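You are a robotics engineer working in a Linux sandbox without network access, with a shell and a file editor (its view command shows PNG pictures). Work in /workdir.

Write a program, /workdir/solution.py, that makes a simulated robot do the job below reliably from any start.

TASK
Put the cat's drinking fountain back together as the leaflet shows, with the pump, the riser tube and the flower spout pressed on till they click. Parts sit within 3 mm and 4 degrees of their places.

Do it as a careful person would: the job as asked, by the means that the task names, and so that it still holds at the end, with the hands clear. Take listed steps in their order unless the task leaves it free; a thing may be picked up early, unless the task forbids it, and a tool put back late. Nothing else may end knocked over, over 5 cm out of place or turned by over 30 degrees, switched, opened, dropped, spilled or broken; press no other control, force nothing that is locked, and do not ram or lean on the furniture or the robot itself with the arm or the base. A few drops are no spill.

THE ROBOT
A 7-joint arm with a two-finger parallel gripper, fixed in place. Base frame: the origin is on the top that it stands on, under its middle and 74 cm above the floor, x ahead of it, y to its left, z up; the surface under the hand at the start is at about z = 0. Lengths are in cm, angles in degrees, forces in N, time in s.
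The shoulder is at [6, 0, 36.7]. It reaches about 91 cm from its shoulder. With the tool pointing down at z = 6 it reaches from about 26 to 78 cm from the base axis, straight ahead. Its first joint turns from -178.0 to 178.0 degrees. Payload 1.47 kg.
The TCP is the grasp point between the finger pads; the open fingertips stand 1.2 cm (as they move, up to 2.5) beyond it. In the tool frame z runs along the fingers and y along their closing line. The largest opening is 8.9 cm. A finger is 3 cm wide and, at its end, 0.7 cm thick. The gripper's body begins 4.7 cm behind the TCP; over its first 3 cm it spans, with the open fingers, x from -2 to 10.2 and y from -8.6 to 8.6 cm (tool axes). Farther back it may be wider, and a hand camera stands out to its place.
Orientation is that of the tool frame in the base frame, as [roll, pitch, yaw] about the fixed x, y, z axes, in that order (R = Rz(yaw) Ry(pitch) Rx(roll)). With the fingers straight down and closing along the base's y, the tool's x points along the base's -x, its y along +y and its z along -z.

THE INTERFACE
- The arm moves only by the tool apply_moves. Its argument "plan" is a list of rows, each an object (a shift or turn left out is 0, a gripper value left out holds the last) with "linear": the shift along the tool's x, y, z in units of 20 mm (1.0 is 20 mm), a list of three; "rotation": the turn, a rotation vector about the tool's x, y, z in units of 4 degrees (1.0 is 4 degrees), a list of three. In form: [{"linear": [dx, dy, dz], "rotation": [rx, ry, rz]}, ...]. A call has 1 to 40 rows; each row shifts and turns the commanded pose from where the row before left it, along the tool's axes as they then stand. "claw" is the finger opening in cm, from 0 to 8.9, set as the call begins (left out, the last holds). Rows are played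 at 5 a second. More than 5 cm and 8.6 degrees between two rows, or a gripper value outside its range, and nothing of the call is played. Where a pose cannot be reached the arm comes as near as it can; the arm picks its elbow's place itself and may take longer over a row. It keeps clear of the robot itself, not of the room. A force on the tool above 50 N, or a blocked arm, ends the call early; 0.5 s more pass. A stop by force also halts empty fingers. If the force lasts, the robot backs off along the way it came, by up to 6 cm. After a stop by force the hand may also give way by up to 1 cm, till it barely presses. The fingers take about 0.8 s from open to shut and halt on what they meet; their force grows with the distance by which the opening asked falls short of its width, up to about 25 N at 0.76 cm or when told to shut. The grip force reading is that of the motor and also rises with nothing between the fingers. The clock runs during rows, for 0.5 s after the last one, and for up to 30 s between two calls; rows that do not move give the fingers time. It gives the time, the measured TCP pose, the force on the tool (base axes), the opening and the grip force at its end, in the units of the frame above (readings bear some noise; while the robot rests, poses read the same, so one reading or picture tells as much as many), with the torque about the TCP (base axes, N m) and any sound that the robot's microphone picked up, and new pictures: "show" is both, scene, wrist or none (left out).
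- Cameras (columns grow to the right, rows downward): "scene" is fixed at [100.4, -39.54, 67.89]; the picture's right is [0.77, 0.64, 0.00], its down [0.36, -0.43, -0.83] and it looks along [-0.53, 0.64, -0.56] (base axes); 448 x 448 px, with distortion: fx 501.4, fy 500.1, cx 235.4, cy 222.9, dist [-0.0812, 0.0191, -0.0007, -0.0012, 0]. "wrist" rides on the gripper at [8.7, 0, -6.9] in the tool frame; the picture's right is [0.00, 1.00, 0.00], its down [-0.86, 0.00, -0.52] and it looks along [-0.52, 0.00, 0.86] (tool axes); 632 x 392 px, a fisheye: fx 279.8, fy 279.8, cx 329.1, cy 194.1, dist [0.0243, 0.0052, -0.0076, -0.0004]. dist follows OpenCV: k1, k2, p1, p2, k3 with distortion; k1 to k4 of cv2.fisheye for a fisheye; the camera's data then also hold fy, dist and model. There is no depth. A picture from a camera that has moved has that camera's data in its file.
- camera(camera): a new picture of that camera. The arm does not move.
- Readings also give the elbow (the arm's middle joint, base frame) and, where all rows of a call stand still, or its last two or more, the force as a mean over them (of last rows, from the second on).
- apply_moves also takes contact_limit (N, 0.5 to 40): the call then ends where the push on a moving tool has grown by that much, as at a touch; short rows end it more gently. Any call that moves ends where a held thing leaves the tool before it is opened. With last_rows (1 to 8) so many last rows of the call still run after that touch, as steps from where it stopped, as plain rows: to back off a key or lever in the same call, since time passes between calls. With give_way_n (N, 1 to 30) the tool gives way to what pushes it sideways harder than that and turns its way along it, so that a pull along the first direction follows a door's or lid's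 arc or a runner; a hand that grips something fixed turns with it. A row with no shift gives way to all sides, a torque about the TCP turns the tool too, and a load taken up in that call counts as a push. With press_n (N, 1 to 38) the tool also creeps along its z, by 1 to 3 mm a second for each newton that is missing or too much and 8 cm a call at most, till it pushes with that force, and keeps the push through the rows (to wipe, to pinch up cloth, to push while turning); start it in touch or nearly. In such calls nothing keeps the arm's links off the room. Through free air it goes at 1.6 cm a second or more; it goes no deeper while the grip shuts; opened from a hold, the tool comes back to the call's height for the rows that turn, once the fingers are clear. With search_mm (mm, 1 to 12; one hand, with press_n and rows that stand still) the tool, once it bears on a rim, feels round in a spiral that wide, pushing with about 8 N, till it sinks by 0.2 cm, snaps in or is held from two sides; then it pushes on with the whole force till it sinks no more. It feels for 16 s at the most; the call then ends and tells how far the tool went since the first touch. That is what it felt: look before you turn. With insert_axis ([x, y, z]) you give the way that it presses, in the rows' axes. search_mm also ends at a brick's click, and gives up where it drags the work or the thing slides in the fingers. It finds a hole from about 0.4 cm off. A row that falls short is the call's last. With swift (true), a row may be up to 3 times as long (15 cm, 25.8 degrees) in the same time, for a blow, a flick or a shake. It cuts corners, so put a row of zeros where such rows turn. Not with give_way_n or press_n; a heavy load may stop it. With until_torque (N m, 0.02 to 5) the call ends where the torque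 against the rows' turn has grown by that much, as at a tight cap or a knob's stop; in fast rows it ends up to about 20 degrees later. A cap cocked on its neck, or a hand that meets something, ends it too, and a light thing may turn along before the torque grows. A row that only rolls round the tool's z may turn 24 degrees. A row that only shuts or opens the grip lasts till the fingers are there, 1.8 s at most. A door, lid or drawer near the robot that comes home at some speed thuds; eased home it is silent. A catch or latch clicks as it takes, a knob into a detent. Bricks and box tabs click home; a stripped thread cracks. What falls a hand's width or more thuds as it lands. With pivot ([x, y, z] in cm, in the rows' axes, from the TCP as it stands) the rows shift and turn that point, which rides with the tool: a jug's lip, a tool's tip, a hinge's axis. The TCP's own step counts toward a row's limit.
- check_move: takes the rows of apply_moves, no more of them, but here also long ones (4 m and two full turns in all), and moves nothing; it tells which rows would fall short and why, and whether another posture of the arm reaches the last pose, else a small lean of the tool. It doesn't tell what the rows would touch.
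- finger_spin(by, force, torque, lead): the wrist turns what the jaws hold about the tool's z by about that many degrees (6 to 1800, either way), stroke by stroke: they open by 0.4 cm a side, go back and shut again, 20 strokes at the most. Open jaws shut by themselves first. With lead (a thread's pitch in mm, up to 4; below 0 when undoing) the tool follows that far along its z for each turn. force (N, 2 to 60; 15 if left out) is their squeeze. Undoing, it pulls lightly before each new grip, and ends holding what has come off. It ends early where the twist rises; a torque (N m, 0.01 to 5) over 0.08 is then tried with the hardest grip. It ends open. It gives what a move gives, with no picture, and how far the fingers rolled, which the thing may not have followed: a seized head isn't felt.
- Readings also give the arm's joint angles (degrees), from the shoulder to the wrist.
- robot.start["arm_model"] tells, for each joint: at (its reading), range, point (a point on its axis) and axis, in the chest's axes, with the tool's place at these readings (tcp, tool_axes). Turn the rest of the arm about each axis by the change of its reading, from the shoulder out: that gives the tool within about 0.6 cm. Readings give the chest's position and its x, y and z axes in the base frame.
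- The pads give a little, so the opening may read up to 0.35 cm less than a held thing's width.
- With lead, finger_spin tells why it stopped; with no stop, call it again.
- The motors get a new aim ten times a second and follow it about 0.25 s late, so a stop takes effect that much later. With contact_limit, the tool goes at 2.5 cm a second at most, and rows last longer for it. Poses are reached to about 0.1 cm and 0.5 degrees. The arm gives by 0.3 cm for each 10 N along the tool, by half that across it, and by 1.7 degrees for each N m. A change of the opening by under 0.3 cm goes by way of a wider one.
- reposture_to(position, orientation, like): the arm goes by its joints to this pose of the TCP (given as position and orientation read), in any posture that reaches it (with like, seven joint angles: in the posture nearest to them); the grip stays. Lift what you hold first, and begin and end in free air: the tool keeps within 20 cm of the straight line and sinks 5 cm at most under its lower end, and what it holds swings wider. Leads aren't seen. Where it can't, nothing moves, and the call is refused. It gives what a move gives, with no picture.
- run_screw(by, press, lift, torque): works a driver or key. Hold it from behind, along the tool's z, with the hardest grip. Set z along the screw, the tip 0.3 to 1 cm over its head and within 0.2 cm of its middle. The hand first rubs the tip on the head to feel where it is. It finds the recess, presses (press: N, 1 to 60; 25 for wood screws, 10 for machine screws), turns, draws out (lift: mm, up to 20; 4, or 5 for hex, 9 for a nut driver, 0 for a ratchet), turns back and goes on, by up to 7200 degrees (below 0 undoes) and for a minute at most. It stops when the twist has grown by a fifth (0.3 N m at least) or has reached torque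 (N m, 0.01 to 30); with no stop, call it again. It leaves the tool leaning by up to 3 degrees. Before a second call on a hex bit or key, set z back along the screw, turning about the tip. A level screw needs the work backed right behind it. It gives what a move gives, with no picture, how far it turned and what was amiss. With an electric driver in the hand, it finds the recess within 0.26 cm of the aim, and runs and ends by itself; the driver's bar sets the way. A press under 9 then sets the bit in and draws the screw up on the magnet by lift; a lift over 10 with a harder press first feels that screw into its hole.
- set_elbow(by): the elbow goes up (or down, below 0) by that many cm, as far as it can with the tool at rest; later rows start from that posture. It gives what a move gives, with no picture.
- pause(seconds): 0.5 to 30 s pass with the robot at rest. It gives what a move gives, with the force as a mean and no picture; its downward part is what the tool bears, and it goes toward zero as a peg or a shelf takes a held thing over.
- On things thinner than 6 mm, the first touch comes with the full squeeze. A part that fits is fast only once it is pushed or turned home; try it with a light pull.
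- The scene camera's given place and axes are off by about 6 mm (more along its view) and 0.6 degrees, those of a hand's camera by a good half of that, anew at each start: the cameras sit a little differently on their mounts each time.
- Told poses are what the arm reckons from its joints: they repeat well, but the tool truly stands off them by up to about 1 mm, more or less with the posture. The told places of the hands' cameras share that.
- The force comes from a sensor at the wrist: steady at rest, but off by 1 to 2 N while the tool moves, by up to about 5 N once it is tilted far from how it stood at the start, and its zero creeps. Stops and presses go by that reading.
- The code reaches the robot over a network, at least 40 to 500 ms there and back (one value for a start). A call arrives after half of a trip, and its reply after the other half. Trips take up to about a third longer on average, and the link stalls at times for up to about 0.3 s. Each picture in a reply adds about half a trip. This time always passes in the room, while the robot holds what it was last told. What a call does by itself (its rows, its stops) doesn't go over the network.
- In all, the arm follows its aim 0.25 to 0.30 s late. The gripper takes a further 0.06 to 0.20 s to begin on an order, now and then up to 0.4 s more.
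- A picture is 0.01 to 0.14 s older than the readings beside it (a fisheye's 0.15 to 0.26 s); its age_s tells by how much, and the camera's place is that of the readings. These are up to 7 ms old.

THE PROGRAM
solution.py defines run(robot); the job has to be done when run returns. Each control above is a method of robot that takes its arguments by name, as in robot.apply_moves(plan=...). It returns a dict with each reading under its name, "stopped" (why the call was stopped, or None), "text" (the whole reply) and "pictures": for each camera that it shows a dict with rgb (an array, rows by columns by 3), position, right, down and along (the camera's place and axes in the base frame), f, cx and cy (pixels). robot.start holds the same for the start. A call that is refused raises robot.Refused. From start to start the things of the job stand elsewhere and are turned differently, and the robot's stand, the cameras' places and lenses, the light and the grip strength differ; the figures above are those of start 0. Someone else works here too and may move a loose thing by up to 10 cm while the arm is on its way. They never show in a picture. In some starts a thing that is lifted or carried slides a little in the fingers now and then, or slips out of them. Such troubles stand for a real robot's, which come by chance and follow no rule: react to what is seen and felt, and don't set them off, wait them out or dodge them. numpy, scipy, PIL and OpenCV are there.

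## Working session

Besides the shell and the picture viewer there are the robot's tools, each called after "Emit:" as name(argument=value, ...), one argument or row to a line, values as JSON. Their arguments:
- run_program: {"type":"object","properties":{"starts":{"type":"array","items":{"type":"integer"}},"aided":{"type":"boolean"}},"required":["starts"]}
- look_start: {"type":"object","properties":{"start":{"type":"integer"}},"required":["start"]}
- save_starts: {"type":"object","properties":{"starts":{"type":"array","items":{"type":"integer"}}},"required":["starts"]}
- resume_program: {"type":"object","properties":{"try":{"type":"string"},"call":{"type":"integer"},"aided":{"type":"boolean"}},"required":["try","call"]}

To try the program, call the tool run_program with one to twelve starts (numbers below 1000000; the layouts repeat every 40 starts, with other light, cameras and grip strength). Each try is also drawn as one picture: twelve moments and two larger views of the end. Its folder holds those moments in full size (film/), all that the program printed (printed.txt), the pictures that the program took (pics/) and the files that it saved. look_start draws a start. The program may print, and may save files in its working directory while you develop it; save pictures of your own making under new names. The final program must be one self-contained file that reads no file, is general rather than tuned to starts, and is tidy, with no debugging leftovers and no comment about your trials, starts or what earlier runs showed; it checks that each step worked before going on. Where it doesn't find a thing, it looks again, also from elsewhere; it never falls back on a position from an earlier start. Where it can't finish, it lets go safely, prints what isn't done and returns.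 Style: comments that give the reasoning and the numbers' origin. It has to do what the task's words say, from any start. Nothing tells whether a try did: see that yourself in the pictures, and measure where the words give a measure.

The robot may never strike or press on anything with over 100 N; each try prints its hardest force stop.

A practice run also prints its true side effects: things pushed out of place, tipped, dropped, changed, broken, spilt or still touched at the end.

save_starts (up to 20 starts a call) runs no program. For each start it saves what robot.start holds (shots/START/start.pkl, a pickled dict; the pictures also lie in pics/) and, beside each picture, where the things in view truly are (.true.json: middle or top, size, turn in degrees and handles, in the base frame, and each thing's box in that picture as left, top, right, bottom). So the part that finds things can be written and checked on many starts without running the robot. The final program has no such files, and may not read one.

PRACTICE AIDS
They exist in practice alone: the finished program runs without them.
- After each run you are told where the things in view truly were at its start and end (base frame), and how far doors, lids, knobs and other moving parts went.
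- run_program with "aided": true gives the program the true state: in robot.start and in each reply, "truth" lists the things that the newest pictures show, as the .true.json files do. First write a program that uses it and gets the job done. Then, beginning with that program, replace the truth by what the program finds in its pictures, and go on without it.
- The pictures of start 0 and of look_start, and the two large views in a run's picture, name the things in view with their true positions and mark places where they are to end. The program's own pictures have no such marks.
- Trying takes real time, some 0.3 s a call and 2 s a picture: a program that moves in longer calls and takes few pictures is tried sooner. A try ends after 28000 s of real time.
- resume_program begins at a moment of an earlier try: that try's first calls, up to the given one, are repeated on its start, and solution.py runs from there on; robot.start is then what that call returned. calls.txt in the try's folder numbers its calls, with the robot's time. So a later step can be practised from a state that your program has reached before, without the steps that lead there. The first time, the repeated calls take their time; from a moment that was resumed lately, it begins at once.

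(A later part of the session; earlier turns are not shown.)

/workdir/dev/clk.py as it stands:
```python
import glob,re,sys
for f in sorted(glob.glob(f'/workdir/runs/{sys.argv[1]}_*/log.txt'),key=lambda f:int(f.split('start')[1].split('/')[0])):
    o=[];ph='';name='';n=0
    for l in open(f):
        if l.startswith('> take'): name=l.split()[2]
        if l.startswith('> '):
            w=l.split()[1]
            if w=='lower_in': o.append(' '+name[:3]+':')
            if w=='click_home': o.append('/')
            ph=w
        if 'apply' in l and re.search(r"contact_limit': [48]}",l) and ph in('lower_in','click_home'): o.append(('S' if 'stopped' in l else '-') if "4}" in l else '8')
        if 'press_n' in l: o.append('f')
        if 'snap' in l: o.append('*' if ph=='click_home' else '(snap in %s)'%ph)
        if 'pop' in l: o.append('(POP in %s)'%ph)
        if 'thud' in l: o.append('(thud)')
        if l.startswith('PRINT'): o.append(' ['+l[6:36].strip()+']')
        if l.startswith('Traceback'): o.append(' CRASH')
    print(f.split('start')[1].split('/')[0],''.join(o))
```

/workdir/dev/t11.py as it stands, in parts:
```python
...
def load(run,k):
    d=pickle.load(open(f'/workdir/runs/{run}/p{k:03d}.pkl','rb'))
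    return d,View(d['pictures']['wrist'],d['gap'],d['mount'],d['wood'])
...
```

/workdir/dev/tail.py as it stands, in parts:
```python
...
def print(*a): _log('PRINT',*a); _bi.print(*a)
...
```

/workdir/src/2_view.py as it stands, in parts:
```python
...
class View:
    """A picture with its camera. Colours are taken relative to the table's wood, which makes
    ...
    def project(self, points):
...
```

Emit:
run_program(
  starts=[102,103,104,105,106,107,108,109],
  aided=true,
)

```text
start 102: the program ran to its end; ended at 449 s after 248 calls; force stops 0; side effects: none; picture: runs/047_start102/film.png
truly, at the start (base frame, cm): fountain basin middle [33.9, 29.4, 3.6], turned -86.0 degrees; foam block middle [45.6, 44.5, 1.4], turned -135.0 degrees; filter carrier middle [44.9, 60.8, 1.0], turned -68.0 degrees; carbon filter middle [22.6, -2.4, 1.2], turned -75.0 degrees; steel drinking lid middle [40.5, 9.5, 1.4], turned -90.0 degrees; cordless pump middle [19.7, 40.9, 2.0], turned 142.0 degrees; riser tube middle [15.5, 48.8, 3.5], turned 179.0 degrees; flower spout middle [33.5, 42.8, 1.4], turned -98.0 degrees; leaflet middle [64.6, 27.5, 13.3], turned -90.0 degrees
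truly, at the end (base frame, cm): fountain basin middle [33.9, 29.4, 3.6], turned -86.0 degrees; steel drinking lid middle [33.8, 29.4, 8.1], turned -56.0 degrees; flower spout middle [33.9, 29.4, 11.2], turned -131.0 degrees; leaflet middle [64.6, 27.5, 13.3], turned -90.0 degrees

start 103: the program ran to its end; ended at 400 s after 258 calls; force stops 0; side effects: none; picture: runs/047_start103/film.png
truly, at the start (base frame, cm): fountain basin middle [29.2, -31.8, 3.6], turned 176.0 degrees; foam block middle [28.2, -8.3, 1.4], turned -45.0 degrees; filter carrier middle [61.5, -32.2, 1.0], turned 151.0 degrees; carbon filter middle [-9.1, -24.8, 1.2], turned 163.0 degrees; steel drinking lid middle [9.5, -40.5, 1.4], turned 180.0 degrees; cordless pump middle [44.7, -37.8, 2.0], turned 7.0 degrees; riser tube middle [47.6, -44.2, 3.5], turned 172.0 degrees; flower spout middle [31.8, -46.8, 1.4], turned 90.0 degrees
truly, at the end (base frame, cm): fountain basin middle [29.2, -31.8, 3.6], turned 176.0 degrees; steel drinking lid middle [29.3, -31.8, 8.1], turned -139.0 degrees; flower spout middle [29.2, -31.8, 11.2], turned 87.0 degrees; leaflet middle [34.2, -65.6, 13.3], turned 178.0 degrees
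the foam was moved

start 104: the program ran to its end; ended at 367 s after 227 calls; force stops 0; side effects: none; picture: runs/047_start104/film.png
truly, at the start (base frame, cm): fountain basin middle [50.0, -23.1, 3.6], turned 180.0 degrees; foam block middle [35.5, -6.9, 1.4], turned -5.0 degrees; filter carrier middle [68.0, -0.1, 1.0], turned -147.0 degrees; carbon filter middle [9.7, -33.1, 1.2], turned -168.0 degrees; steel drinking lid middle [31.1, -24.1, 1.4], turned 179.0 degrees; cordless pump middle [41.5, -5.9, 2.0], turned -49.0 degrees; riser tube middle [62.5, -18.6, 3.5], turned 143.0 degrees; flower spout middle [42.3, -37.6, 1.4], turned -77.0 degrees; leaflet middle [52.4, -54.6, 13.3], turned -175.0 degrees
truly, at the end (base frame, cm): fountain basin middle [50.0, -23.1, 3.6], turned 180.0 degrees; steel drinking lid middle [50.1, -23.2, 8.1], turned -165.0 degrees; flower spout middle [50.0, -23.1, 11.2], turned 45.0 degrees; leaflet middle [52.4, -54.6, 13.3], turned -175.0 degrees

start 105: the program ran to its end; ended at 367 s after 236 calls; force stops 0; side effects: none; picture: runs/047_start105/film.png
truly, at the start (base frame, cm): fountain basin middle [54.0, -21.5, 3.6], turned 89.0 degrees; foam block middle [36.5, -36.2, 1.4], turned 150.0 degrees; filter carrier middle [79.9, -28.2, 1.0], turned 144.0 degrees; carbon filter middle [13.3, -25.7, 1.2], turned -165.0 degrees; steel drinking lid middle [34.2, -22.1, 1.4], turned 174.0 degrees; cordless pump middle [57.2, 1.0, 2.0], turned -85.0 degrees; riser tube middle [58.5, -7.8, 3.5], turned -25.0 degrees; flower spout middle [67.2, -12.0, 1.4], turned -61.0 degrees
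truly, at the end (base frame, cm): fountain basin middle [53.8, -21.5, 3.6], turned 89.0 degrees; steel drinking lid middle [53.9, -21.5, 8.1], turned -152.0 degrees; flower spout middle [53.8, -21.5, 11.2], turned -80.0 degrees; leaflet middle [52.6, -53.0, 13.3], turned -173.0 degrees

start 106: the program ran to its end; ended at 485 s after 296 calls; force stops 0; side effects: none; picture: runs/047_start106/film.png
truly, at the start (base frame, cm): fountain basin middle [47.2, -41.7, 3.6], turned 77.0 degrees; foam block middle [41.1, -20.4, 1.4], turned 59.0 degrees; filter carrier middle [73.5, -26.5, 1.0], turned -150.0 degrees; carbon filter middle [13.5, -19.4, 1.2], turned -180.0 degrees; steel drinking lid middle [24.5, -40.5, 1.4], turned 180.0 degrees; cordless pump middle [36.7, -26.7, 2.0], turned -46.0 degrees; riser tube middle [47.9, -28.8, 3.5], turned 177.0 degrees; flower spout middle [61.3, -43.4, 1.4], turned -180.0 degrees
truly, at the end (base frame, cm): fountain basin middle [47.2, -41.7, 3.6], turned 77.0 degrees; steel drinking lid middle [47.2, -41.8, 8.1], turned -163.0 degrees; flower spout middle [47.2, -41.7, 11.2], turned 163.0 degrees; leaflet middle [48.5, -64.8, 13.3], turned -177.0 degrees
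the part slipped out of the fingers

start 107: the program ran to its end; ended at 429 s after 228 calls; force stops 0; side effects: none; picture: runs/047_start107/film.png
truly, at the start (base frame, cm): fountain basin middle [34.9, -35.3, 3.6], turned 95.0 degrees; foam block middle [22.4, -38.6, 1.4], turned -134.0 degrees; filter carrier middle [62.2, -35.8, 1.0], turned 160.0 degrees; carbon filter middle [6.1, -22.9, 1.2], turned -170.0 degrees; steel drinking lid middle [9.5, -40.5, 1.4], turned -180.0 degrees; cordless pump middle [20.1, -17.6, 2.0], turned -1.0 degrees; riser tube middle [29.9, -15.3, 3.5], turned -64.0 degrees; flower spout middle [43.1, -20.8, 1.4], turned 103.0 degrees; leaflet middle [27.3, -64.7, 13.3], turned 175.0 degrees
truly, at the end (base frame, cm): fountain basin middle [34.9, -35.3, 3.6], turned 95.0 degrees; steel drinking lid middle [34.9, -35.4, 8.1], turned 169.0 degrees; flower spout middle [34.9, -35.3, 11.2], turned 3.0 degrees; leaflet middle [27.3, -64.7, 13.3], turned 175.0 degrees

start 108: the program ran to its end; ended at 475 s after 307 calls; force stops 0; side effects: none; picture: runs/047_start108/film.png
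truly, at the start (base frame, cm): fountain basin middle [41.9, 32.2, 3.6], turned -1.0 degrees; foam block middle [16.0, 37.7, 1.4], turned 16.0 degrees; filter carrier middle [39.8, 58.7, 1.0], turned -79.0 degrees; carbon filter middle [23.3, 0.8, 1.2], turned -97.0 degrees; steel drinking lid middle [42.4, 12.0, 1.4], turned 1.0 degrees; cordless pump middle [24.7, 25.0, 2.0], turned 3.0 degrees; riser tube middle [30.0, 38.1, 3.5], turned -159.0 degrees; flower spout middle [20.8, 45.1, 1.4], turned -9.0 degrees
truly, at the end (base frame, cm): fountain basin middle [41.9, 32.2, 3.6], turned -1.0 degrees; steel drinking lid middle [41.9, 32.3, 8.1], turned 119.0 degrees; flower spout middle [41.9, 32.3, 11.2], turned -48.0 degrees; leaflet middle [65.3, 26.9, 13.3], turned -90.0 degrees
the part slipped out of the fingers

start 109: the program ran to its end; ended at 413 s after 258 calls; force stops 0; side effects: none; picture: runs/047_start109/film.png
truly, at the start (base frame, cm): fountain basin middle [42.6, -7.8, 3.6], turned 8.0 degrees; foam block middle [18.7, -11.7, 1.4], turned 83.0 degrees; filter carrier middle [70.0, -10.9, 1.0], turned 155.0 degrees; carbon filter middle [0.1, -19.1, 1.2], turned -179.0 degrees; steel drinking lid middle [21.8, -24.3, 1.4], turned -176.0 degrees; cordless pump middle [35.2, -27.6, 2.0], turned 144.0 degrees; riser tube middle [46.3, -34.4, 3.5], turned -176.0 degrees; flower spout middle [44.3, -25.2, 1.4], turned -168.0 degrees
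truly, at the end (base frame, cm): fountain basin middle [42.6, -7.8, 3.6], turned 8.0 degrees; steel drinking lid middle [42.6, -7.8, 8.1], turned -126.0 degrees; flower spout middle [42.6, -7.8, 11.2], turned -127.0 degrees; leaflet middle [45.1, -49.4, 13.3], turned -175.0 degrees
```

```bash
cd /workdir; python3 dev/clk.py 047; cat > dev/seat.py <<'E'
import glob,pickle,sys,numpy as np
NM={'basin':'basin','pump':'pump','block':'foam','tube':'tube','carrier':'carrier','filter':'filter','lid':'lid','spout':'flower'}
for d in sorted(glob.glob(f'/workdir/runs/{sys.argv[1]}_*')):
    last={};basin=None
    for f in sorted(glob.glob(d+'/p[0-9]*.pkl')):
        r=pickle.load(open(f,'rb'))
        T={NM.get(t['name'].split()[-1]):t for t in r.get('truth',[])}
        basin=T.get('basin',basin)
        for n,t in T.items():
            if n and n!='basin' and basin and r['held']!=n: last[n]=(t,basin)
    o=[]
    for n in ('pump','foam','tube','carrier','filter','lid','flower'):
        t,b=last[n]; a=np.radians(b['yaw']); v=np.array(t['centre'])-b['centre']
        x,y=v[0]*np.cos(a)+v[1]*np.sin(a),-v[0]*np.sin(a)+v[1]*np.cos(a)
        yaw=(t['yaw']-b['yaw']+45)%90-45
        o.append('%s %.2f %.2f z%.2f t%s%s'%(n[:4],x,y,t['centre'][2],t['tilt'],' y%.1f'%yaw if n in('pump','foam') else ''))
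    print(d[-3:],' | '.join(o))
E
python3 dev/seat.py 047
```

```text
102  pum:-/S* foa:Sf tub:-/S* car:-S fil:-S lid:S flo:-/S*
103  pum:-/S* [the foam was moved] foa:S tub:-/S* car:-S fil:SS lid:S flo:-/S*
104  pum:-/S* foa:Sf tub:-/S* car:-S fil:-S lid:S flo:SSSS-/S*
105  pum:-/S* foa:Sf tub:-/S* car:-S fil:-S lid:S flo:S-/S*
106  pum:-/S* foa:Sf tub:S-/S* car:-S [the part slipped out of the fi] fil:-S lid:S flo:SSSSSS-/S*
107  pum:-/S* foa:Sf tub:-/S* car:-S fil:-S lid:S flo:-/S*
108  pum:-/S* foa:Sf tub:SSS/S* car:-S(thud) [the part slipped out of the fi] fil:-S lid:S flo:SS-/S*
109  pum:S-/S* foa:S tub:-/S* car:-S fil:-S lid:S flo:-/S*
102 pump 0.00 0.00 z2.60 t0 y0.0 | foam 3.30 -0.13 z2.00 t0 y0.0 | tube 0.00 0.00 z7.10 t0 | carr -0.10 0.01 z5.20 t0 | filt 0.01 0.10 z5.70 t0 | lid -0.01 -0.10 z8.10 t0 | flow -0.01 -0.10 z11.30 t0
103 pump 0.00 -0.00 z2.60 t0 y0.0 | foam 3.31 0.03 z2.00 t0 y0.0 | tube 0.00 -0.00 z7.10 t0 | carr -0.01 0.10 z5.20 t0 | filt -0.11 0.09 z5.70 t0 | lid -0.10 -0.01 z8.10 t0 | flow 0.00 -0.00 z11.30 t0
104 pump 0.00 -0.00 z2.60 t0 y0.0 | foam 3.40 0.00 z2.00 t0 y0.0 | tube 0.00 -0.00 z7.10 t0 | carr -0.10 0.10 z5.20 t0 | filt -0.20 0.20 z5.70 t0 | lid -0.10 0.10 z8.10 t0 | flow 0.00 -0.00 z11.30 t0
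105 pump 0.00 0.00 z2.60 t0 y0.0 | foam 3.30 0.06 z2.00 t0 y0.0 | tube 0.00 0.00 z7.10 t0 | carr 0.00 -0.10 z5.20 t0 | filt -0.10 -0.20 z5.70 t0 | lid 0.00 -0.10 z8.10 t0 | flow 0.00 0.00 z11.30 t0
106 pump 0.00 0.00 z2.60 t0 y0.0 | foam 3.28 0.04 z2.00 t0 y-1.0 | tube 0.00 0.00 z7.10 t0 | carr -0.07 -0.12 z5.20 t0 | filt -0.19 -0.04 z5.70 t0 | lid -0.10 -0.02 z8.10 t0 | flow 0.00 0.00 z11.30 t0
107 pump 0.00 -0.00 z2.60 t0 y0.0 | foam 3.31 0.01 z2.00 t0 y1.0 | tube 0.00 -0.00 z7.10 t0 | carr -0.10 0.01 z5.20 t0 | filt -0.10 0.01 z5.70 t0 | lid -0.10 0.01 z8.10 t0 | flow 0.00 -0.00 z11.30 t0
108 pump -0.00 0.10 z2.60 t0 y0.0 | foam 3.30 -0.04 z2.00 t0 y-1.0 | tube -0.00 0.10 z7.10 t0 | carr 0.10 0.10 z5.20 t0 | filt 0.10 0.10 z5.70 t0 | lid -0.00 0.10 z8.10 t0 | flow 0.00 0.00 z11.30 t0
109 pump 0.00 0.00 z2.60 t0 y0.0 | foam 3.34 0.04 z2.00 t0 y0.0 | tube 0.00 0.00 z7.10 t0 | carr 0.09 -0.11 z5.20 t0 | filt 0.17 -0.23 z5.70 t0 | lid 0.00 0.00 z8.10 t0 | flow 0.00 0.00 z11.30 t0
```

```bash
cd /workdir; cat lg; for s in 104 109; do echo == $s; ./lg 047 $s "> take filter" 60 | grep -v "check\b" | cut -c1-220 | sed -n '1,60p' | awk '/> take lid/{exit} {print}'; done
```

```text
#!/bin/bash
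# lg RUN START from-regex [lines] [occurrence]
f=$(ls -d /workdir/runs/$1_start$2)/log.txt
n=$(grep -n -E "$3" $f | sed -n "${5:-1}p" | cut -d: -f1)
tail -n +${n:-1} $f | sed 's/stopped in row \([0-9]*\): the force on the tool changed.*/STOP\1/; s/contact_limit/cl/; s/ J \[[^]]*\]//; s/  */ /g; s/\[ /[/g; s/ \]/]/g' | awk '/ pic [0-9]+ wrist/{p=" p"$3; next} {print $0 p; p=""}' | head -${4:-30} | cut -c1-220
== 104
> take filter
> choose_grasp filter
 grasp spin 5 lean 0 roll 0.00 r 33.2 rest 0 3.9 0.4 True
 #134 apply 1 {'claw': 5.9} t 215.6 [50.02, -23.05, 17.06] F [-0.2, 0.4, -0.1] T [-0.06, -0.04, -0.01] gap 5.91
 #136 apply 24 t 221.4 [9.93, -32.97, 12.89] F [-0.1, 0.3, 0.0] T [-0.05, -0.02, -0.01] gap 5.91
 #137 set_e 0 {'by': 30} t 222.4 [9.92, -32.96, 12.88] F [-0.2, 0.3, -0.1] T [-0.05, -0.04, -0.01] gap 5.91 out of reach, approached as far as the arm can: row 1
 fit filter 1 sup 1.00 at [9.79 -33.07 0.] moved [-0.13 -0.15 0.] [0. 0. -0.06] err [0.09 0.03 -0.05] yaw -0.4 tilt 0.0/0 p38
 #139 apply 16 {'cl': 4.023598223107137} t 226.8 [9.8, -33.1, 6.28] F [-0.2, 0.2, 0.0] T [-0.04, -0.04, -0.01] gap 5.91
 fit filter 1 sup 0.99 at [9.81 -33.08 0.] moved [0.02 -0.01 0.] [0. 0. -0.03] err [0.11 0.02 -0.05] yaw -0.4 tilt 0.0/0 p39
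 #141 apply 8 {'cl': 4.008726648383149} t 229.5 [9.85, -33.09, 3.68] F [-0.1, 0.5, -0.2] T [-0.08, -0.01, -0.01] gap 5.91
 fit filter 1 sup 0.97 at [9.79 -33.07 0.] moved [-0.01 0. 0.] [0. 0. -0.1] err [0.09 0.03 -0.05] yaw -0.5 tilt 0.0/0 p40
 #143 apply 1 {'claw': 0.0} t 231.7 [9.83, -33.12, 3.68] F [0.0, 0.3, 0.6] T [-0.09, -0.02, 0.01] gap 3.93
 #144 apply 6 t 233.7 [9.88, -33.13, 6.72] F [0.2, 0.4, -0.4] T [-0.05, 0.02, -0.01] gap 3.93
 hold filter [0.91, 0.74, 0.93, 0.74, 0.75, 0.94, 0.94, 0.93, 0.74, 0.75, 0.28, 0.28, 0.26, 0.23, 0.26, 0.18, 0.24, 0.22, 0.19, 0.22] moved [0.04 -0.03 -0.01] [0.18 -0.08 0.06] err [0.09 -0.02 -0.] yaw -0.7 tilt 0.3/0 p4
> put_in
 #147 apply 24 t 240.0 [45.5, -30.92, 16.81] F [-0.1, 0.4, 0.0] T [-0.07, -0.02, -0.01] gap 3.93
 hold filter [0.8, 0.61, 0.85, 0.62, 0.61, 0.85, 0.89, 0.87, 0.65, 0.62, 0.21, 0.24, 0.27, 0.17, 0.2, 0.08, 0.15, 0.15, 0.08, 0.13] moved [-0.02 0.01 0.05] [0.16 -0.13 -0.01] err [-0.01 0.1 -0.06] yaw -0.4 tilt 0.5/0 p42
 fit basin+tube 1 sup 1.00 at [50.09 -23.15 0.] moved [-0. -0.05 0.] [0. 0. 0.] err [0.09 -0.05 -0.] yaw -0.2 tilt 0.0/0
 #149 apply 6 t 242.4 [49.99, -23.02, 16.84] F [-0.2, 0.5, -0.5] T [-0.09, -0.03, -0.01] gap 3.93
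 #150 apply 5 {'cl': 4.029438101786166} t 244.1 [50.1, -23.07, 15.49] F [0.0, 0.5, -0.3] T [-0.08, -0.01, 0.0] gap 3.93
 hold filter [0.91, 0.63, 0.82, 0.62, 0.62, 0.87, 0.87, 0.89, 0.62, 0.63, 0.15, 0.16, 0.18, 0.13, 0.12, 0.08, 0.16, 0.13, 0.11, 0.14] moved [-0.02 0.01 0.03] [-0.03 -0.22 -0.1] err [-0.02 0.03 -0.11] yaw 0.0 tilt 0.1/1 p
> lower_in
 #152 apply 5 t 246.3 [50.09, -23.1, 14.64] F [0.1, 0.4, 0.0] T [-0.06, 0.01, -0.01] gap 3.93
 #153 apply 40 {'cl': 4} t 255.1 [50.14, -23.19, 8.67] F [0.0, 0.6, -0.3] T [-0.08, 0.0, -0.01] gap 3.93
 #154 apply 9 {'cl': 4} t 257.2 [50.17, -23.21, 8.19] F [-0.2, 0.0, 0.5] T [-0.03, -0.08, -0.01] gap 3.93 STOP6
> release
 #155 apply 1 {'claw': 4.83} t 258.3 [50.11, -23.16, 8.2] F [0.0, 0.4, 0.3] T [-0.06, 0.0, 0.0] gap 4.8
 #156 apply 8 t 260.7 [50.02, -23.08, 16.95] F [-0.2, 0.4, 0.1] T [-0.05, -0.03, -0.01] gap 4.8
 fit filter 1 sup 0.72 at [50.2 -23.18 4.38] moved [0.11 -0.07 -0.12] [-0.34 -0.12 0.49] err [0. 0.13 -0.17] yaw 0.3 tilt 0.4/0 p44
 fit filter 1 sup 0.73 at [50.2 -23.18 4.38] moved [0.11 -0.07 -0.12] [-0.34 -0.12 4.47] err [0. 0.13 -0.17] yaw 0.3 tilt 0.4/0
 fit filter 1 sup 0.72 at [50.2 -23.18 4.39] moved [0.11 -0.07 -0.11] [-0.38 -0.11 -3.48] err [0. 0.13 -0.16] yaw 0.3 tilt 0.4/0
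 fit filter 1 sup 0.42 at [50.12 -23.16 4.32] moved [0.03 -0.05 -0.18] [-0.86 -0.26 -0.01] err [-0.08 0.15 -0.23] yaw -8.2 tilt 0.9/0
 fit filter 1 sup 0.42 at [50.12 -23.16 4.31] moved [0.03 -0.06 -0.19] [-0.85 -0.22 -0.01] err [-0.08 0.15 -0.24] yaw 7.8 tilt 0.9/0
 fit basin+tube 1 sup 0.96 at [50.15 -23.08 0.] moved [0.05 0.02 0.] [0. 0. 0.] err [0.15 0.02 -0.] yaw -0.2 tilt 0.0/0
== 109
> take filter
> choose_grasp filter
 grasp spin 17 lean 10 roll 0.00 r 19.7 rest 0 3.9 0.4 False
 #159 apply 1 {'claw': 5.9} t 255.2 [42.66, -7.85, 16.98] F [0.2, 0.2, -0.2] T [-0.03, 0.03, 0.0] gap 5.93
 #161 apply 27 t 261.8 [0.09, -20.3, 12.8] F [0.0, 0.1, -0.2] T [-0.02, 0.01, 0.01] gap 5.93
 #162 set_e 0 {'by': 30} t 262.9 [0.12, -20.3, 12.79] F [0.3, 0.4, -0.3] T [-0.05, 0.04, 0.02] gap 5.93 out of reach, approached as far as the arm can: row 1
 fit filter 1 sup 1.00 at [0.06 -19.2 0.] moved [-0.07 -0.67 0.] [0. 0. -0.24] err [-0.04 -0.1 -0.05] yaw -1.1 tilt 0.0/0 p44
 #164 apply 15 {'cl': 4.01893297773364} t 266.9 [0.13, -19.85, 6.43] F [0.4, 0.2, -0.2] T [-0.03, 0.06, 0.01] gap 5.93
 fit filter 1 sup 0.95 at [0.12 -19.18 0.] moved [0.06 0.02 0.] [0. 0. 0.04] err [0.02 -0.08 -0.05] yaw -1.1 tilt 0.0/0 p45
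 #166 apply 8 {'cl': 4.009864447899871} t 269.5 [0.13, -19.42, 3.89] F [0.2, 0.3, -0.2] T [-0.05, 0.03, 0.02] gap 5.93
 fit filter 1 sup 0.92 at [0.12 -19.17 0.] moved [0. 0.01 0.] [0. 0. -0.1] err [0.02 -0.07 -0.05] yaw -1.2 tilt 0.0/0 p46
 #168 apply 1 {'claw': 0.0} t 271.1 [0.12, -19.42, 3.89] F [0.1, 0.2, -0.4] T [-0.05, 0.04, 0.02] gap 3.91
 #169 apply 6 t 273.0 [0.13, -19.43, 6.81] F [0.3, 0.3, -0.5] T [-0.04, 0.04, 0.02] gap 3.91
 hold filter [0.89, 0.85, 0.66, 0.65, 0.64, 0.89, 0.85, 0.88, 0.66, 0.64, 0.27, 0.28, 0.3, 0.28, 0.28, 0.04, 0.06, 0.07, 0.07, 0.08] moved [-0. 0.01 0.03] [-0.14 -0.08 0.41] err [0.03 0.02 -0.06] yaw -1.4 tilt 0.3/0 p47
> set_aside
> choose_spot
 #172 apply 9 t 277.0 [-2.87, -33.08, 6.5] F [0.1, 0.4, -0.7] T [-0.07, 0.03, 0.01] gap 3.91
 #173 set_e 0 {'by': 30} t 278.4 [-2.85, -33.08, 6.48] F [0.5, 0.4, -0.8] T [-0.07, 0.06, 0.02] gap 3.91 out of reach, approached as far as the arm can: row 1
 hold filter [0.91, 0.74, 0.87, 0.73, 0.74, 0.93, 0.83, 0.87, 0.73, 0.73, 0.29, 0.13, 0.27, 0.09, 0.1, 0.04, 0.05, 0.07, 0.06, 0.1] moved [-0.03 -0.01 0.04] [-0.09 -0.26 -0.21] err [-0.04 -0.02 -0.12] yaw -1.3 tilt 0.3/1
> set_down
 #175 apply 26 {'cl': 3} t 283.7 [-2.87, -33.24, 3.87] F [0.2, 0.1, -0.3] T [-0.06, 0.02, 0.01] gap 3.91 STOP21
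> release
 #176 apply 1 {'claw': 5.91} t 284.8 [-2.87, -33.24, 3.87] F [0.3, 0.2, -0.4] T [-0.03, 0.04, 0.01] gap 5.93
 #177 apply 6 t 286.7 [-2.88, -34.18, 9.77] F [0.3, 0.2, -0.6] T [-0.02, 0.04, 0.02] gap 5.93
> take filter
> choose_grasp filter
 grasp spin -0 lean 0 roll 0.00 r 34.0 rest 0 3.9 0.4 True
 #179 apply 1 {'claw': 5.9} t 288.7 [-2.88, -34.18, 9.76] F [0.4, 0.2, -0.5] T [-0.02, 0.06, 0.02] gap 5.93
 #181 apply 7 t 291.0 [-2.83, -32.78, 12.7] F [0.3, 0.2, -0.3] T [-0.05, 0.04, 0.01] gap 5.93
 #182 set_e 0 {'by': 30} t 292.0 [-2.83, -32.79, 12.71] F [0.3, 0.1, -0.2] T [-0.02, 0.04, 0.01] gap 5.93 out of reach, approached as far as the arm can: row 1
 fit filter 1 sup 1.00 at [-2.83 -33. 0.] moved [-0.03 -0.15 0.] [0. 0. -0.13] err [-0.03 0. -0.05] yaw -0.5 tilt 0.0/0 p49
 #184 apply 15 {'cl': 4.017039298853257} t 296.0 [-2.83, -33.05, 6.18] F [0.5, 0.3, -0.2] T [-0.06, 0.06, 0.01] gap 5.93
 fit filter 1 sup 0.99 at [-2.87 -33.01 0.] moved [-0.05 -0.01 0.] [0. 0. -0.03] err [-0.07 -0.01 -0.05] yaw -0.6 tilt 0.0/0 p50
 #186 apply 8 {'cl': 4.00617066892952} t 298.6 [-2.94, -33.05, 3.62] F [0.3, 0.4, -0.4] T [-0.08, 0.04, 0.0] gap 5.93
 fit filter 1 sup 0.90 at [-2.91 -32.98 0.] moved [-0.04 0.03 0.] [0. 0. -0.33] err [-0.11 0.02 -0.05] yaw -0.9 tilt 0.0/0 p51
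 #188 apply 1 {'claw': 0.0} t 300.4 [-2.95, -33.05, 3.63] F [0.3, 0.5, -0.1] T [-0.07, 0.06, 0.0] gap 3.8
 #189 apply 5 t 302.1 [-2.91, -33.01, 6.63] F [0.3, 0.4, -0.8] T [-0.06, 0.04, 0.02] gap 3.8
 hold filter [0.94, 0.76, 0.78, 0.75, 0.78, 0.94, 0.92, 0.78, 0.75, 0.78, 0.45, 0.3, 0.27, 0.23, 0.23, 0.24, 0.26, 0.21, 0.21, 0.22] moved [0.04 0. 0.07] [-0.02 -0.5 0.31] err [-0.01 0.03 -0.02] yaw -0.8 tilt 0.4/0 p52
> put_in
 #192 apply 24 t 308.3 [37.22, -15.01, 16.86] F [0.1, 0.2, -0.9] T [-0.03, 0.01, 0.01] gap 3.8
 #193 set_e 0 {'by': 30} t 310.0 [37.21, -15.03, 16.86] F [-0.1, 0.3, -0.6] T [-0.05, -0.03, 0.0] gap 3.8 out of reach, approached as far as the arm can: row 1
 hold filter [0.82, 0.57, 0.8, 0.54, 0.57, 0.8, 0.67, 0.65, 0.51, 0.46, 0.14, 0.14, 0.12, 0.12, 0.11, 0.09, 0.07, 0.02, 0.08, 0.09] moved [-0.06 -0.05 -0.02] [-0.01 0.06 0.06] err [-0.03 0.06 -0.07] yaw -0.7 tilt 0.0/0 p
 fit basin+tube 1 sup 1.00 at [42.69 -7.99 0.] moved [-0. -0.12 0.] [0. 0. 0.] err [0.09 -0.19 -0.] yaw -0.6 tilt 0.0/0
 #195 apply 6 t 312.3 [42.75, -7.89, 16.84] F [0.1, 0.3, -0.9] T [-0.05, 0.02, 0.01] gap 3.8
 #196 apply 5 {'cl': 4.005191405016528} t 314.0 [42.77, -7.92, 15.53] F [0.2, 0.5, -0.5] T [-0.08, 0.03, 0.01] gap 3.8
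 hold filter [0.86, 0.66, 0.65, 0.64, 0.68, 0.82, 0.9, 0.86, 0.64, 0.68, 0.2, 0.14, 0.16, 0.08, 0.12, 0.16, 0.09, 0.14, 0.05, 0.08] moved [-0.01 0.03 0.07] [0.04 -0.18 0.05] err [0.01 0.05 -0.07] yaw -0.7 tilt 0.1/0 p54
> lower_in
 #198 apply 5 t 316.1 [42.74, -7.97, 14.65] F [0.0, 0.3, -0.4] T [-0.05, 0.0, 0.01] gap 3.8
 #199 apply 40 {'cl': 4} t 324.8 [42.78, -8.0, 8.72] F [0.0, 0.5, -0.8] T [-0.08, -0.01, 0.01] gap 3.8
 #200 apply 9 {'cl': 4} t 326.8 [42.83, -8.01, 8.12] F [0.1, 0.3, 0.3] T [0.01, 0.1, 0.02] gap 3.8 STOP6
> release
 #201 apply 1 {'claw': 4.7} t 328.4 [42.83, -8.01, 8.12] F [0.3, 0.3, -0.4] T [-0.06, 0.04, 0.01] gap 4.71
 #202 apply 8 t 330.7 [42.69, -7.87, 16.98] F [0.1, 0.2, -0.3] T [-0.04, 0.01, 0.01] gap 4.71
 fit filter 1 sup 0.66 at [42.79 -7.94 4.43] moved [0.1 -0.07 -0.07] [0.03 -0.22 0.43] err [-0.01 0.06 -0.12] yaw -1.1 tilt 0.2/0 p55
 fit filter 1 sup 0.66 at [42.8 -7.94 4.44] moved [0.1 -0.07 -0.06] [0.07 -0.24 4.4] err [-0.01 0.06 -0.11] yaw -1.1 tilt 0.2/0
 fit filter 1 sup 0.66 at [42.79 -7.94 4.43] moved [0.1 -0.07 -0.07] [-0.02 -0.19 -3.55] err [-0.01 0.06 -0.12] yaw -1.1 tilt 0.2/0
 fit filter 1 sup 0.37 at [42.78 -7.93 4.43] moved [0.08 -0.06 -0.07] [0.37 0.04 0.] err [-0.02 0.07 -0.12] yaw -9.6 tilt 0.4/0
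 fit filter 1 sup 0.36 at [42.76 -7.92 4.4] moved [0.07 -0.06 -0.1] [0.07 -0.16 -0.] err [-0.04 0.07 -0.15] yaw 6.4 tilt 0.2/0
 fit basin+tube 1 sup 0.94 at [42.65 -7.83 0.] moved [-0.04 0.03 0.] [0. 0. 0.] err [0.05 -0.03 -0.] yaw -0.6 tilt 0.0/0
```

```bash
cd /workdir; cat src/3_edges.py
```

```text
# ---------------------------------------------------------------- placing things by their edges
# A curve is an array of three layers: points, directions along it and outward directions.

def ring(radius, z, facing=0.0, span=360.0, count=40, x=0.0):
    angles = np.radians(facing + span * ((np.arange(count) + 0.5) / count - 0.5))
    out = np.column_stack([np.cos(angles), np.sin(angles), np.zeros(count)])
    return np.array([radius * out + [x, 0, z], np.cross(UP, out), out])


def line(a, b, out, count=8):
    a, b = np.array(a, float), np.array(b, float)
    points = a + np.linspace(0.12, 0.88, count)[:, None] * (b - a)
    return np.array([points, np.tile((b - a) / np.linalg.norm(b - a), (count, 1)), np.tile(out, (count, 1))])


def repeated(curve, times):
    return np.hstack([curve @ turn(360 * k / times * UP).T for k in range(times)])


def flanks(eye, radius, low, high):
    """The two sides of an upright cylinder as the eye sees them."""
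    spread = np.degrees(np.arccos(min(radius / max(np.hypot(*eye[:2]), 1e-6), 1)))
    outs = [heading(bearing(eye) + side * spread) for side in (-1, 1)]
    return np.hstack([line(radius * out + low * UP, radius * out + high * UP, out) for out in outs])


def box_outline(eye, half_x, half_y, low, high):
    """The edges of a box that part a face which the eye sees from one which it does not."""
    half, middle = np.array([half_x, half_y, (high - low) / 2]), (high + low) / 2 * UP
    axes, curves = np.eye(3), []
    for i, a, b in product(range(3), (-1, 1), (-1, 1)):
        first, second = a * axes[(i + 1) % 3], b * axes[(i + 2) % 3]
        if ((eye - middle - half * first) @ first > 0.6) != ((eye - middle - half * second) @ second > 0.6):
            centre = middle + half * (first + second)
            curves.append(line(centre - half * axes[i], centre + half * axes[i], first + second))
    return np.hstack(curves)


class Edge(NamedTuple):
    curve: np.ndarray
    channel: str
    sign: int            # 1 if the channel rises outward, or is highest on a stripe
    stripe: bool = False
    fine: bool = False   # easily confused, so only used once the fit is near
    behind: str = ""     # "wood" or "grey", if it only shows against that


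def edges_of(name, eye):
    """What a thing shows to an eye at this place in its frame."""
    near, far = bearing(eye), bearing(eye) + 180
    elevation = float(np.degrees(np.arctan2(eye[2] - 2, np.hypot(*eye[:2]))))
    if name.startswith("basin"):
        bore = Edge(ring(0.35, 10.6, count=14), "light", 1, fine=True)
        if name == "basin with lid":
            return [Edge(ring(8.57, 7.46, count=60), "cool", -1), bore]
        rim = [Edge(ring(8.0, 7.22, far, 330, 66), "cool", 1), Edge(ring(8.45, 7.2, far, 200), "cool", -1)]
        if name == "basin with tube":
            return rim + [bore]
        bars = [line([x, -1.9, 1.37], [x, 1.9, 1.37], [1, 0, 0]) for x in (-2.2, 2.2, 4.38)]
        bars += [line([-2.2, y, 1.37], [4.38, y, 1.37], [0, 1, 0], 14) for y in (-1.9, 1.9)]
        return rim + [Edge(np.hstack(bars), "cool", 1, stripe=True, fine=True)]
    if name == "pump":
        outlet = [Edge(ring(0.26, 3.93, count=10), "light", 1, fine=True)] * (elevation > 25)
        outlet += [Edge(np.hstack([flanks(eye, 0.45, 3.3, 3.9), ring(0.45, 3.9, far, 120, 4)]), "light", 1,
                        fine=True)] * (abs(elevation) < 20)
        return [Edge(box_outline(eye, 1.922, 1.631, 0.138, 2.935), "light", 1)] + outlet
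    if name == "foam":
        return [Edge(box_outline(eye, 0.85, 1.646, 0.0, 2.762), "cool", -1)]
    if name == "tube":
        foot = ring(1.05, 0.02, near if eye[2] > 0 else far, 150, 12)
        outline = np.hstack([flanks(eye, 0.8, 1.2, 6.0), foot])
        if elevation < 35:
            tip = ring(0.5, 7.0, far if eye[2] > 7 else near, 150, 6)
            outline = np.hstack([outline, flanks(eye, 0.57, 6.3, 7.0), tip])
            return [Edge(outline, "cool", -1, behind="wood"), Edge(outline, "light", -1, behind="grey")]
        return [Edge(outline, "cool", -1, behind="wood"), Edge(foot, "light", -1, behind="grey"),
                Edge(ring(0.35, 7.0, count=14), "light", 1, fine=True)]
    if name == "carrier":
        slots = repeated(line([2.6, 0, 0.34], [6.4, 0, 0.34], [0, 1, 0], 3), 24)
        rim = ring(7.70, 1.47, count=60)
        wall = rim[2] @ eye > 7.7 + eye[2] / 15   # where its wall shows, the wall's foot is the outline
        rim[0, wall] = 7.6 * rim[2, wall]
        return [Edge(rim, "cool", -1, behind="wood"),
                Edge(ring(0.865, 2.02, count=16), "light", 1, fine=True),
                Edge(slots, "light", -1, stripe=True, fine=True)]
    if name == "filter":
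        spokes = repeated(line([2.4, 0, 1.02], [6.6, 0, 1.02], [0, 1, 0], 5), 6)
        return [Edge(ring(6.96, 0.84, far, 240), "cool", -1, behind="wood"),
                Edge(ring(6.98, 0.42, near, 100, 20), "cool", -1, behind="wood"),
                Edge(ring(6.96, 0.84, far, 240), "light", 1, behind="grey"),
                Edge(ring(1.957, 2.32, far, 160, 14), "green", -1, fine=True),
                Edge(ring(1.544, 2.32, count=20), "light", 1, fine=True),
                Edge(spokes, "green", 1, stripe=True, fine=True)]
    if name == "lid":
        dots = repeated(ring(0.18, 0.83, count=3, x=6.79), 24)
        return [Edge(ring(8.57, 0.76, count=60), "cool", -1),
                Edge(ring(0.862, 2.72, count=16), "light", 1, fine=True), Edge(dots, "light", 1, fine=True)]
    petals = repeated(ring(0.75, 1.75, span=90, count=5, x=1.59), 8)
    petals[0, petals[2] @ (eye - 1.6 * UP) * np.sign(elevation) > 2, 2] = 1.45   # where their lower edge is the outline
    if elevation > 0:
        middle = np.hstack([ring(0.95, 2.03, near, 200, 14), ring(0.77, 2.55, far, 100, 8)])
    else:
        middle = np.hstack([ring(0.82, 1.38, near, 200, 14), ring(0.91, 0, far, 100, 8)])
        petals[0] -= 0.1 * UP   # their round rim shows lower from below
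    return [Edge(middle, "yellow", -1), Edge(petals, "cool", -1, fine=True, behind="wood")]


def measure(view, pose, edge, window):
    """Looks across a curve for its edge, within a window of pixels. Gives the points in view,
    how each moves in the picture when it moves in space, the edge's offset, and its strength."""
    points, along, out = pose.of(edge.curve[0]), edge.curve[1] @ pose.R.T, edge.curve[2] @ pose.R.T
    pixels = view.project(points)
    slopes = np.stack([view.project(points + 0.01 * axis) - pixels for axis in np.eye(3)], -1) / 0.01
    tangent = np.einsum("nij,nj->ni", slopes, along)
    tangent /= np.linalg.norm(tangent, axis=1, keepdims=True) + 1e-9
    normal = tangent[:, ::-1] * [-1, 1]
    normal *= np.sign(np.einsum("ni,nij,nj->n", normal, slopes, out))[:, None]
    steps = np.arange(-window - 3, window + 3.1, 0.5)
    path = pixels[:, None] + steps[:, None] * normal[:, None]
    profile = sum(view.sample(view.channels[edge.channel], path + k * tangent[:, None]) for k in (-1, 0, 1)) / 3
    if edge.stripe:
        response = -6 * gaussian_filter1d(profile, 2.4, order=2)
    else:
        response = 2 * gaussian_filter1d(profile, 1.3, order=1)
    clear = view.sees(path)
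    response = (edge.sign * response * clear)[:, 5:-5]
    best = response[:, 1:-1].argmax(1) + 1
    before, peak, after = (response[np.arange(len(best)), best + k] for k in (-1, 0, 1))
    offset = steps[best + 5] + 0.25 * np.clip((before - after) / (before - 2 * peak + after - 1e-9), -1, 1)
    strength = peak * (peak >= before) * (peak >= after)
    seen = clear[:, len(steps) // 2]
    return points[seen], np.einsum("ni,nij->nj", normal, slopes)[seen], offset[seen], strength[seen]


def leverage(frame, points, slopes):
    """By how many pixels edges move for each cm along a frame's axes and each degree about them."""
    return np.hstack([slopes @ frame.R, np.radians(np.cross(points - frame.p, slopes)) @ frame.R])


class Fit(NamedTuple):
    pose: Pose
    support: float       # the share of the edges in view that lie within a pixel or 0.07 cm of their place
    mount: np.ndarray


# How far a fit may go from its guess: shifts along and turns about three axes.
ON_LEVEL = (3, 3, 0, 0, 0, 30)
GOOD_FIT, SURE_FIT = 0.6, 0.8
WIDE, NARROW = (14, 10, 7, 4, 3, 2), (4, 3, 2)


def fit(views, name, guess, freedom=ON_LEVEL, windows=NARROW, about=None, behind="wood", mount_freedom=0.0):
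    """Moves a thing, and if asked the camera's mount, till its edges lie on those in the views.
    The freedom is meant in the frame 'about', by default a level one at the thing."""
    about = about or Pose(guess.p)
    scale = np.r_[freedom, np.full(6, mount_freedom)]
    state, pose, support = np.zeros(12), guess, 0.0
    mount = views[0].mount
    for window in windows:
        rows, offsets, strengths = [], [], []
        for view in views:
            for edge in edges_of(name, pose.inverse().of(view.camera.p)):
                if (edge.fine and window > 4) or edge.behind not in ("", behind):
                    continue
                points, slope, offset, strength = measure(view, pose, edge, window)
                rows.append(np.hstack([leverage(Pose(about.of(state[:3]), about.R), points, slope),
                                       -leverage(view.camera, points, slope)]))
                offsets.append(offset)
                strengths.append(strength)
        if sum(map(len, offsets)) < 10:
            return Fit(guess, 0.0, mount)
        rows, offsets = np.vstack(rows), np.concatenate(offsets)
        tolerance = np.maximum(0.07 * np.linalg.norm(rows[:, :3], axis=1), 1)
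        rows = rows * scale
        trust = ramp(np.concatenate(strengths), 1, 3)   # the pictures' grain gives about 1
        # Weighted least squares; the weights shut out stray edges more and more.
        step, so_far = np.zeros(12), state / np.maximum(scale, 1e-9)
        for spread in np.geomspace(window / 2, max(window / 8, 0.35), 5):
            weight = trust / (1 + ((offsets - rows @ step) / spread) ** 2) ** 2 / (2 * spread) ** 2
            step = np.linalg.solve(rows.T * weight @ rows + np.eye(12), rows.T * weight @ offsets - so_far)
        state += step * scale
        pose = about @ Pose(state[:3], turn(state[3:6])) @ about.inverse() @ guess
        support = float(np.mean(trust * (np.abs(offsets - rows @ step) < tolerance)))
        if mount_freedom:
            for view in views:
                view.set_mount(mount + state[6:])
    return Fit(pose, support, mount + state[6:])


# The turn after which a thing looks the same again, and the step in which its turn is sought.
PERIODS = {"basin": (360, 8), "basin with tube": (1, 1), "basin with lid": (1, 1),
           "pump": (180, 20), "foam": (180, 20), "tube": (1, 1),
           "carrier": (15, 3), "filter": (60, 5), "lid": (15, 2.5), "flower": (45, 15)}


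def locate(views, name, point, z=0.0):
    """The fit of an upright thing that stands within about a centimetre of the point."""
    period, step = PERIODS[name]
    windows = WIDE
    if name not in ("pump", "foam"):   # round things can be centred before their turn is known
        point, windows = fit(views, name, upright(point, 0, z), (3, 3, 0, 0, 0, 0), WIDE[:3]).pose.p, NARROW
    fits = [fit(views, name, upright(point, yaw, z), windows=windows) for yaw in np.arange(0, period, step)]
    return fit(views, name, max(fits, key=lambda found: found.support).pose)
```

```bash
cd /workdir; cat dev/lib.py | head -60; cat > dev/z1.py <<'E'
import pickle,sys,numpy as np,cv2
sys.path.insert(0,'/workdir')
src=''.join(open(f'/workdir/src/{n}').read() for n in ('1_head.py','2_view.py','3_edges.py','4_arm.py','5_table.py','6_job.py'))
exec(src)
ims=[]
for a in sys.argv[1:]:
    run,i=a.split(':'); r=pickle.load(open(f'/workdir/runs/{run}/p{int(i):03d}.pkl','rb'))
    v=View(r['pictures']['wrist'],r['gap'],r['mount'],r['wood'])
    b=r['things']['basin'][0]
    c=v.project(np.array([[b[0],b[1],6.5]]))[0].round().astype(int)
    im=r['pictures']['wrist']['rgb'][c[1]-50:c[1]+50,c[0]-50:c[0]+50]
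    ims.append(cv2.resize(im,None,fx=6,fy=6,interpolation=cv2.INTER_CUBIC))
cv2.imwrite('/tmp/m.png',np.hstack(ims)[...,::-1])
E
python3 dev/z1.py 047_start104:44 047_start109:55
```

```text
import sys,glob,pickle,json,time
sys.path.insert(0,'/workdir/dev')
from mont import *
exec(''.join(open(f).read() for f in sorted(glob.glob('/workdir/src/*.py'))))
NM={'basin':'basin','pump':'pump','block':'foam','tube':'tube','carrier':'carrier','filter':'filter','lid':'lid','spout':'flower','leaflet':'leaflet','fern':'fern'}
def truths(ts): return {NM[t['name'].split()[-1]]:t for t in ts}
def start_truth(s):
    T={}
    for c in('scene','wrist'): T.update(truths(json.load(open(f'/workdir/shots/{s%40}/pics/000_{c}.true.json'))['things']))
    return T
def pk(f,gap=8.88,**k):
    r=pickle.load(open(f,'rb')); c=list(r['pictures'])[0]
    return View(r['pictures'][c],gap if c=='wrist' else None,**k)
np.set_printoptions(precision=2,suppress=True,linewidth=200)
def draw(v,name,pose,size=480,w=2):
    z=4; im=cv2.resize(v.rgb,None,fx=z,fy=z,interpolation=cv2.INTER_CUBIC); U=[]
    for e in edges_of(name,pose.inverse().of(v.camera.p)):
        P,sl,off,st=measure(v,pose,e,w); u=v.project(P); U.append(u)
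        for a,o,s in zip(u,off,st): cv2.circle(im,tuple(int(b) for b in (a+.5)*z),2,(0,255,0) if abs(o)<1 and s>2 else (255,0,0),-1)
    U=np.vstack(U)
    if not len(U): U=np.array([[0,0],[632,392.]])
    c=(U.min(0)+U.max(0))/2*z; h=int((U.max(0)-U.min(0)).max()*z/2+40)
    return cv2.resize(cv2.getRectSubPix(im,(2*h,2*h),(float(c[0]),float(c[1]))),(size,size),interpolation=cv2.INTER_AREA)
def tpose(t): return upright(t['centre'],t['yaw'],t['foot_top_z'][0])
OLD={v:k for k,v in NM.items()}
```

View /tmp/m.png

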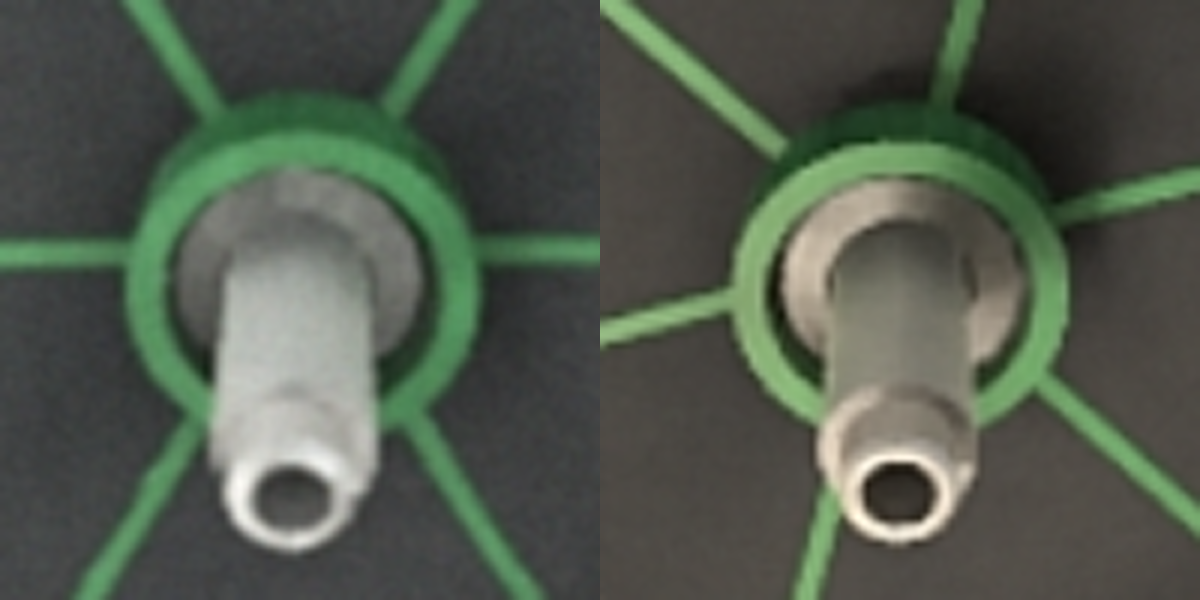

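```bash
cd /workdir; cat > solution.py <<'E'
import numpy as np
def run(robot):
    def step(v):
        r=robot.apply_moves(plan=[{"linear":v},{},{},{}])
        print(r["position"],r["contact_force"],r["torque"],[x for x in r["text"].split("\n") if x.startswith("heard")])
        return r
    f0=np.array(step([0,0,-0.03])["contact_force"])
    for axis in (0,1):
        for sign in (1,-1):
            n=0
            while n<25:
                v=[0,0,0]; v[axis]=sign*0.02; n+=1
                r=step(v)
                if np.hypot(*(np.array(r["contact_force"])-f0)[:2])>2.0 and n>3: break
            t={x["name"]:x["centre"] for x in robot.camera(camera="wrist")["truth"]}
            print("LIMIT",axis,sign,t)
        step([0.11 if axis==0 else 0,0.11 if axis==1 else 0,0])
E
```

```text
(no output)
```

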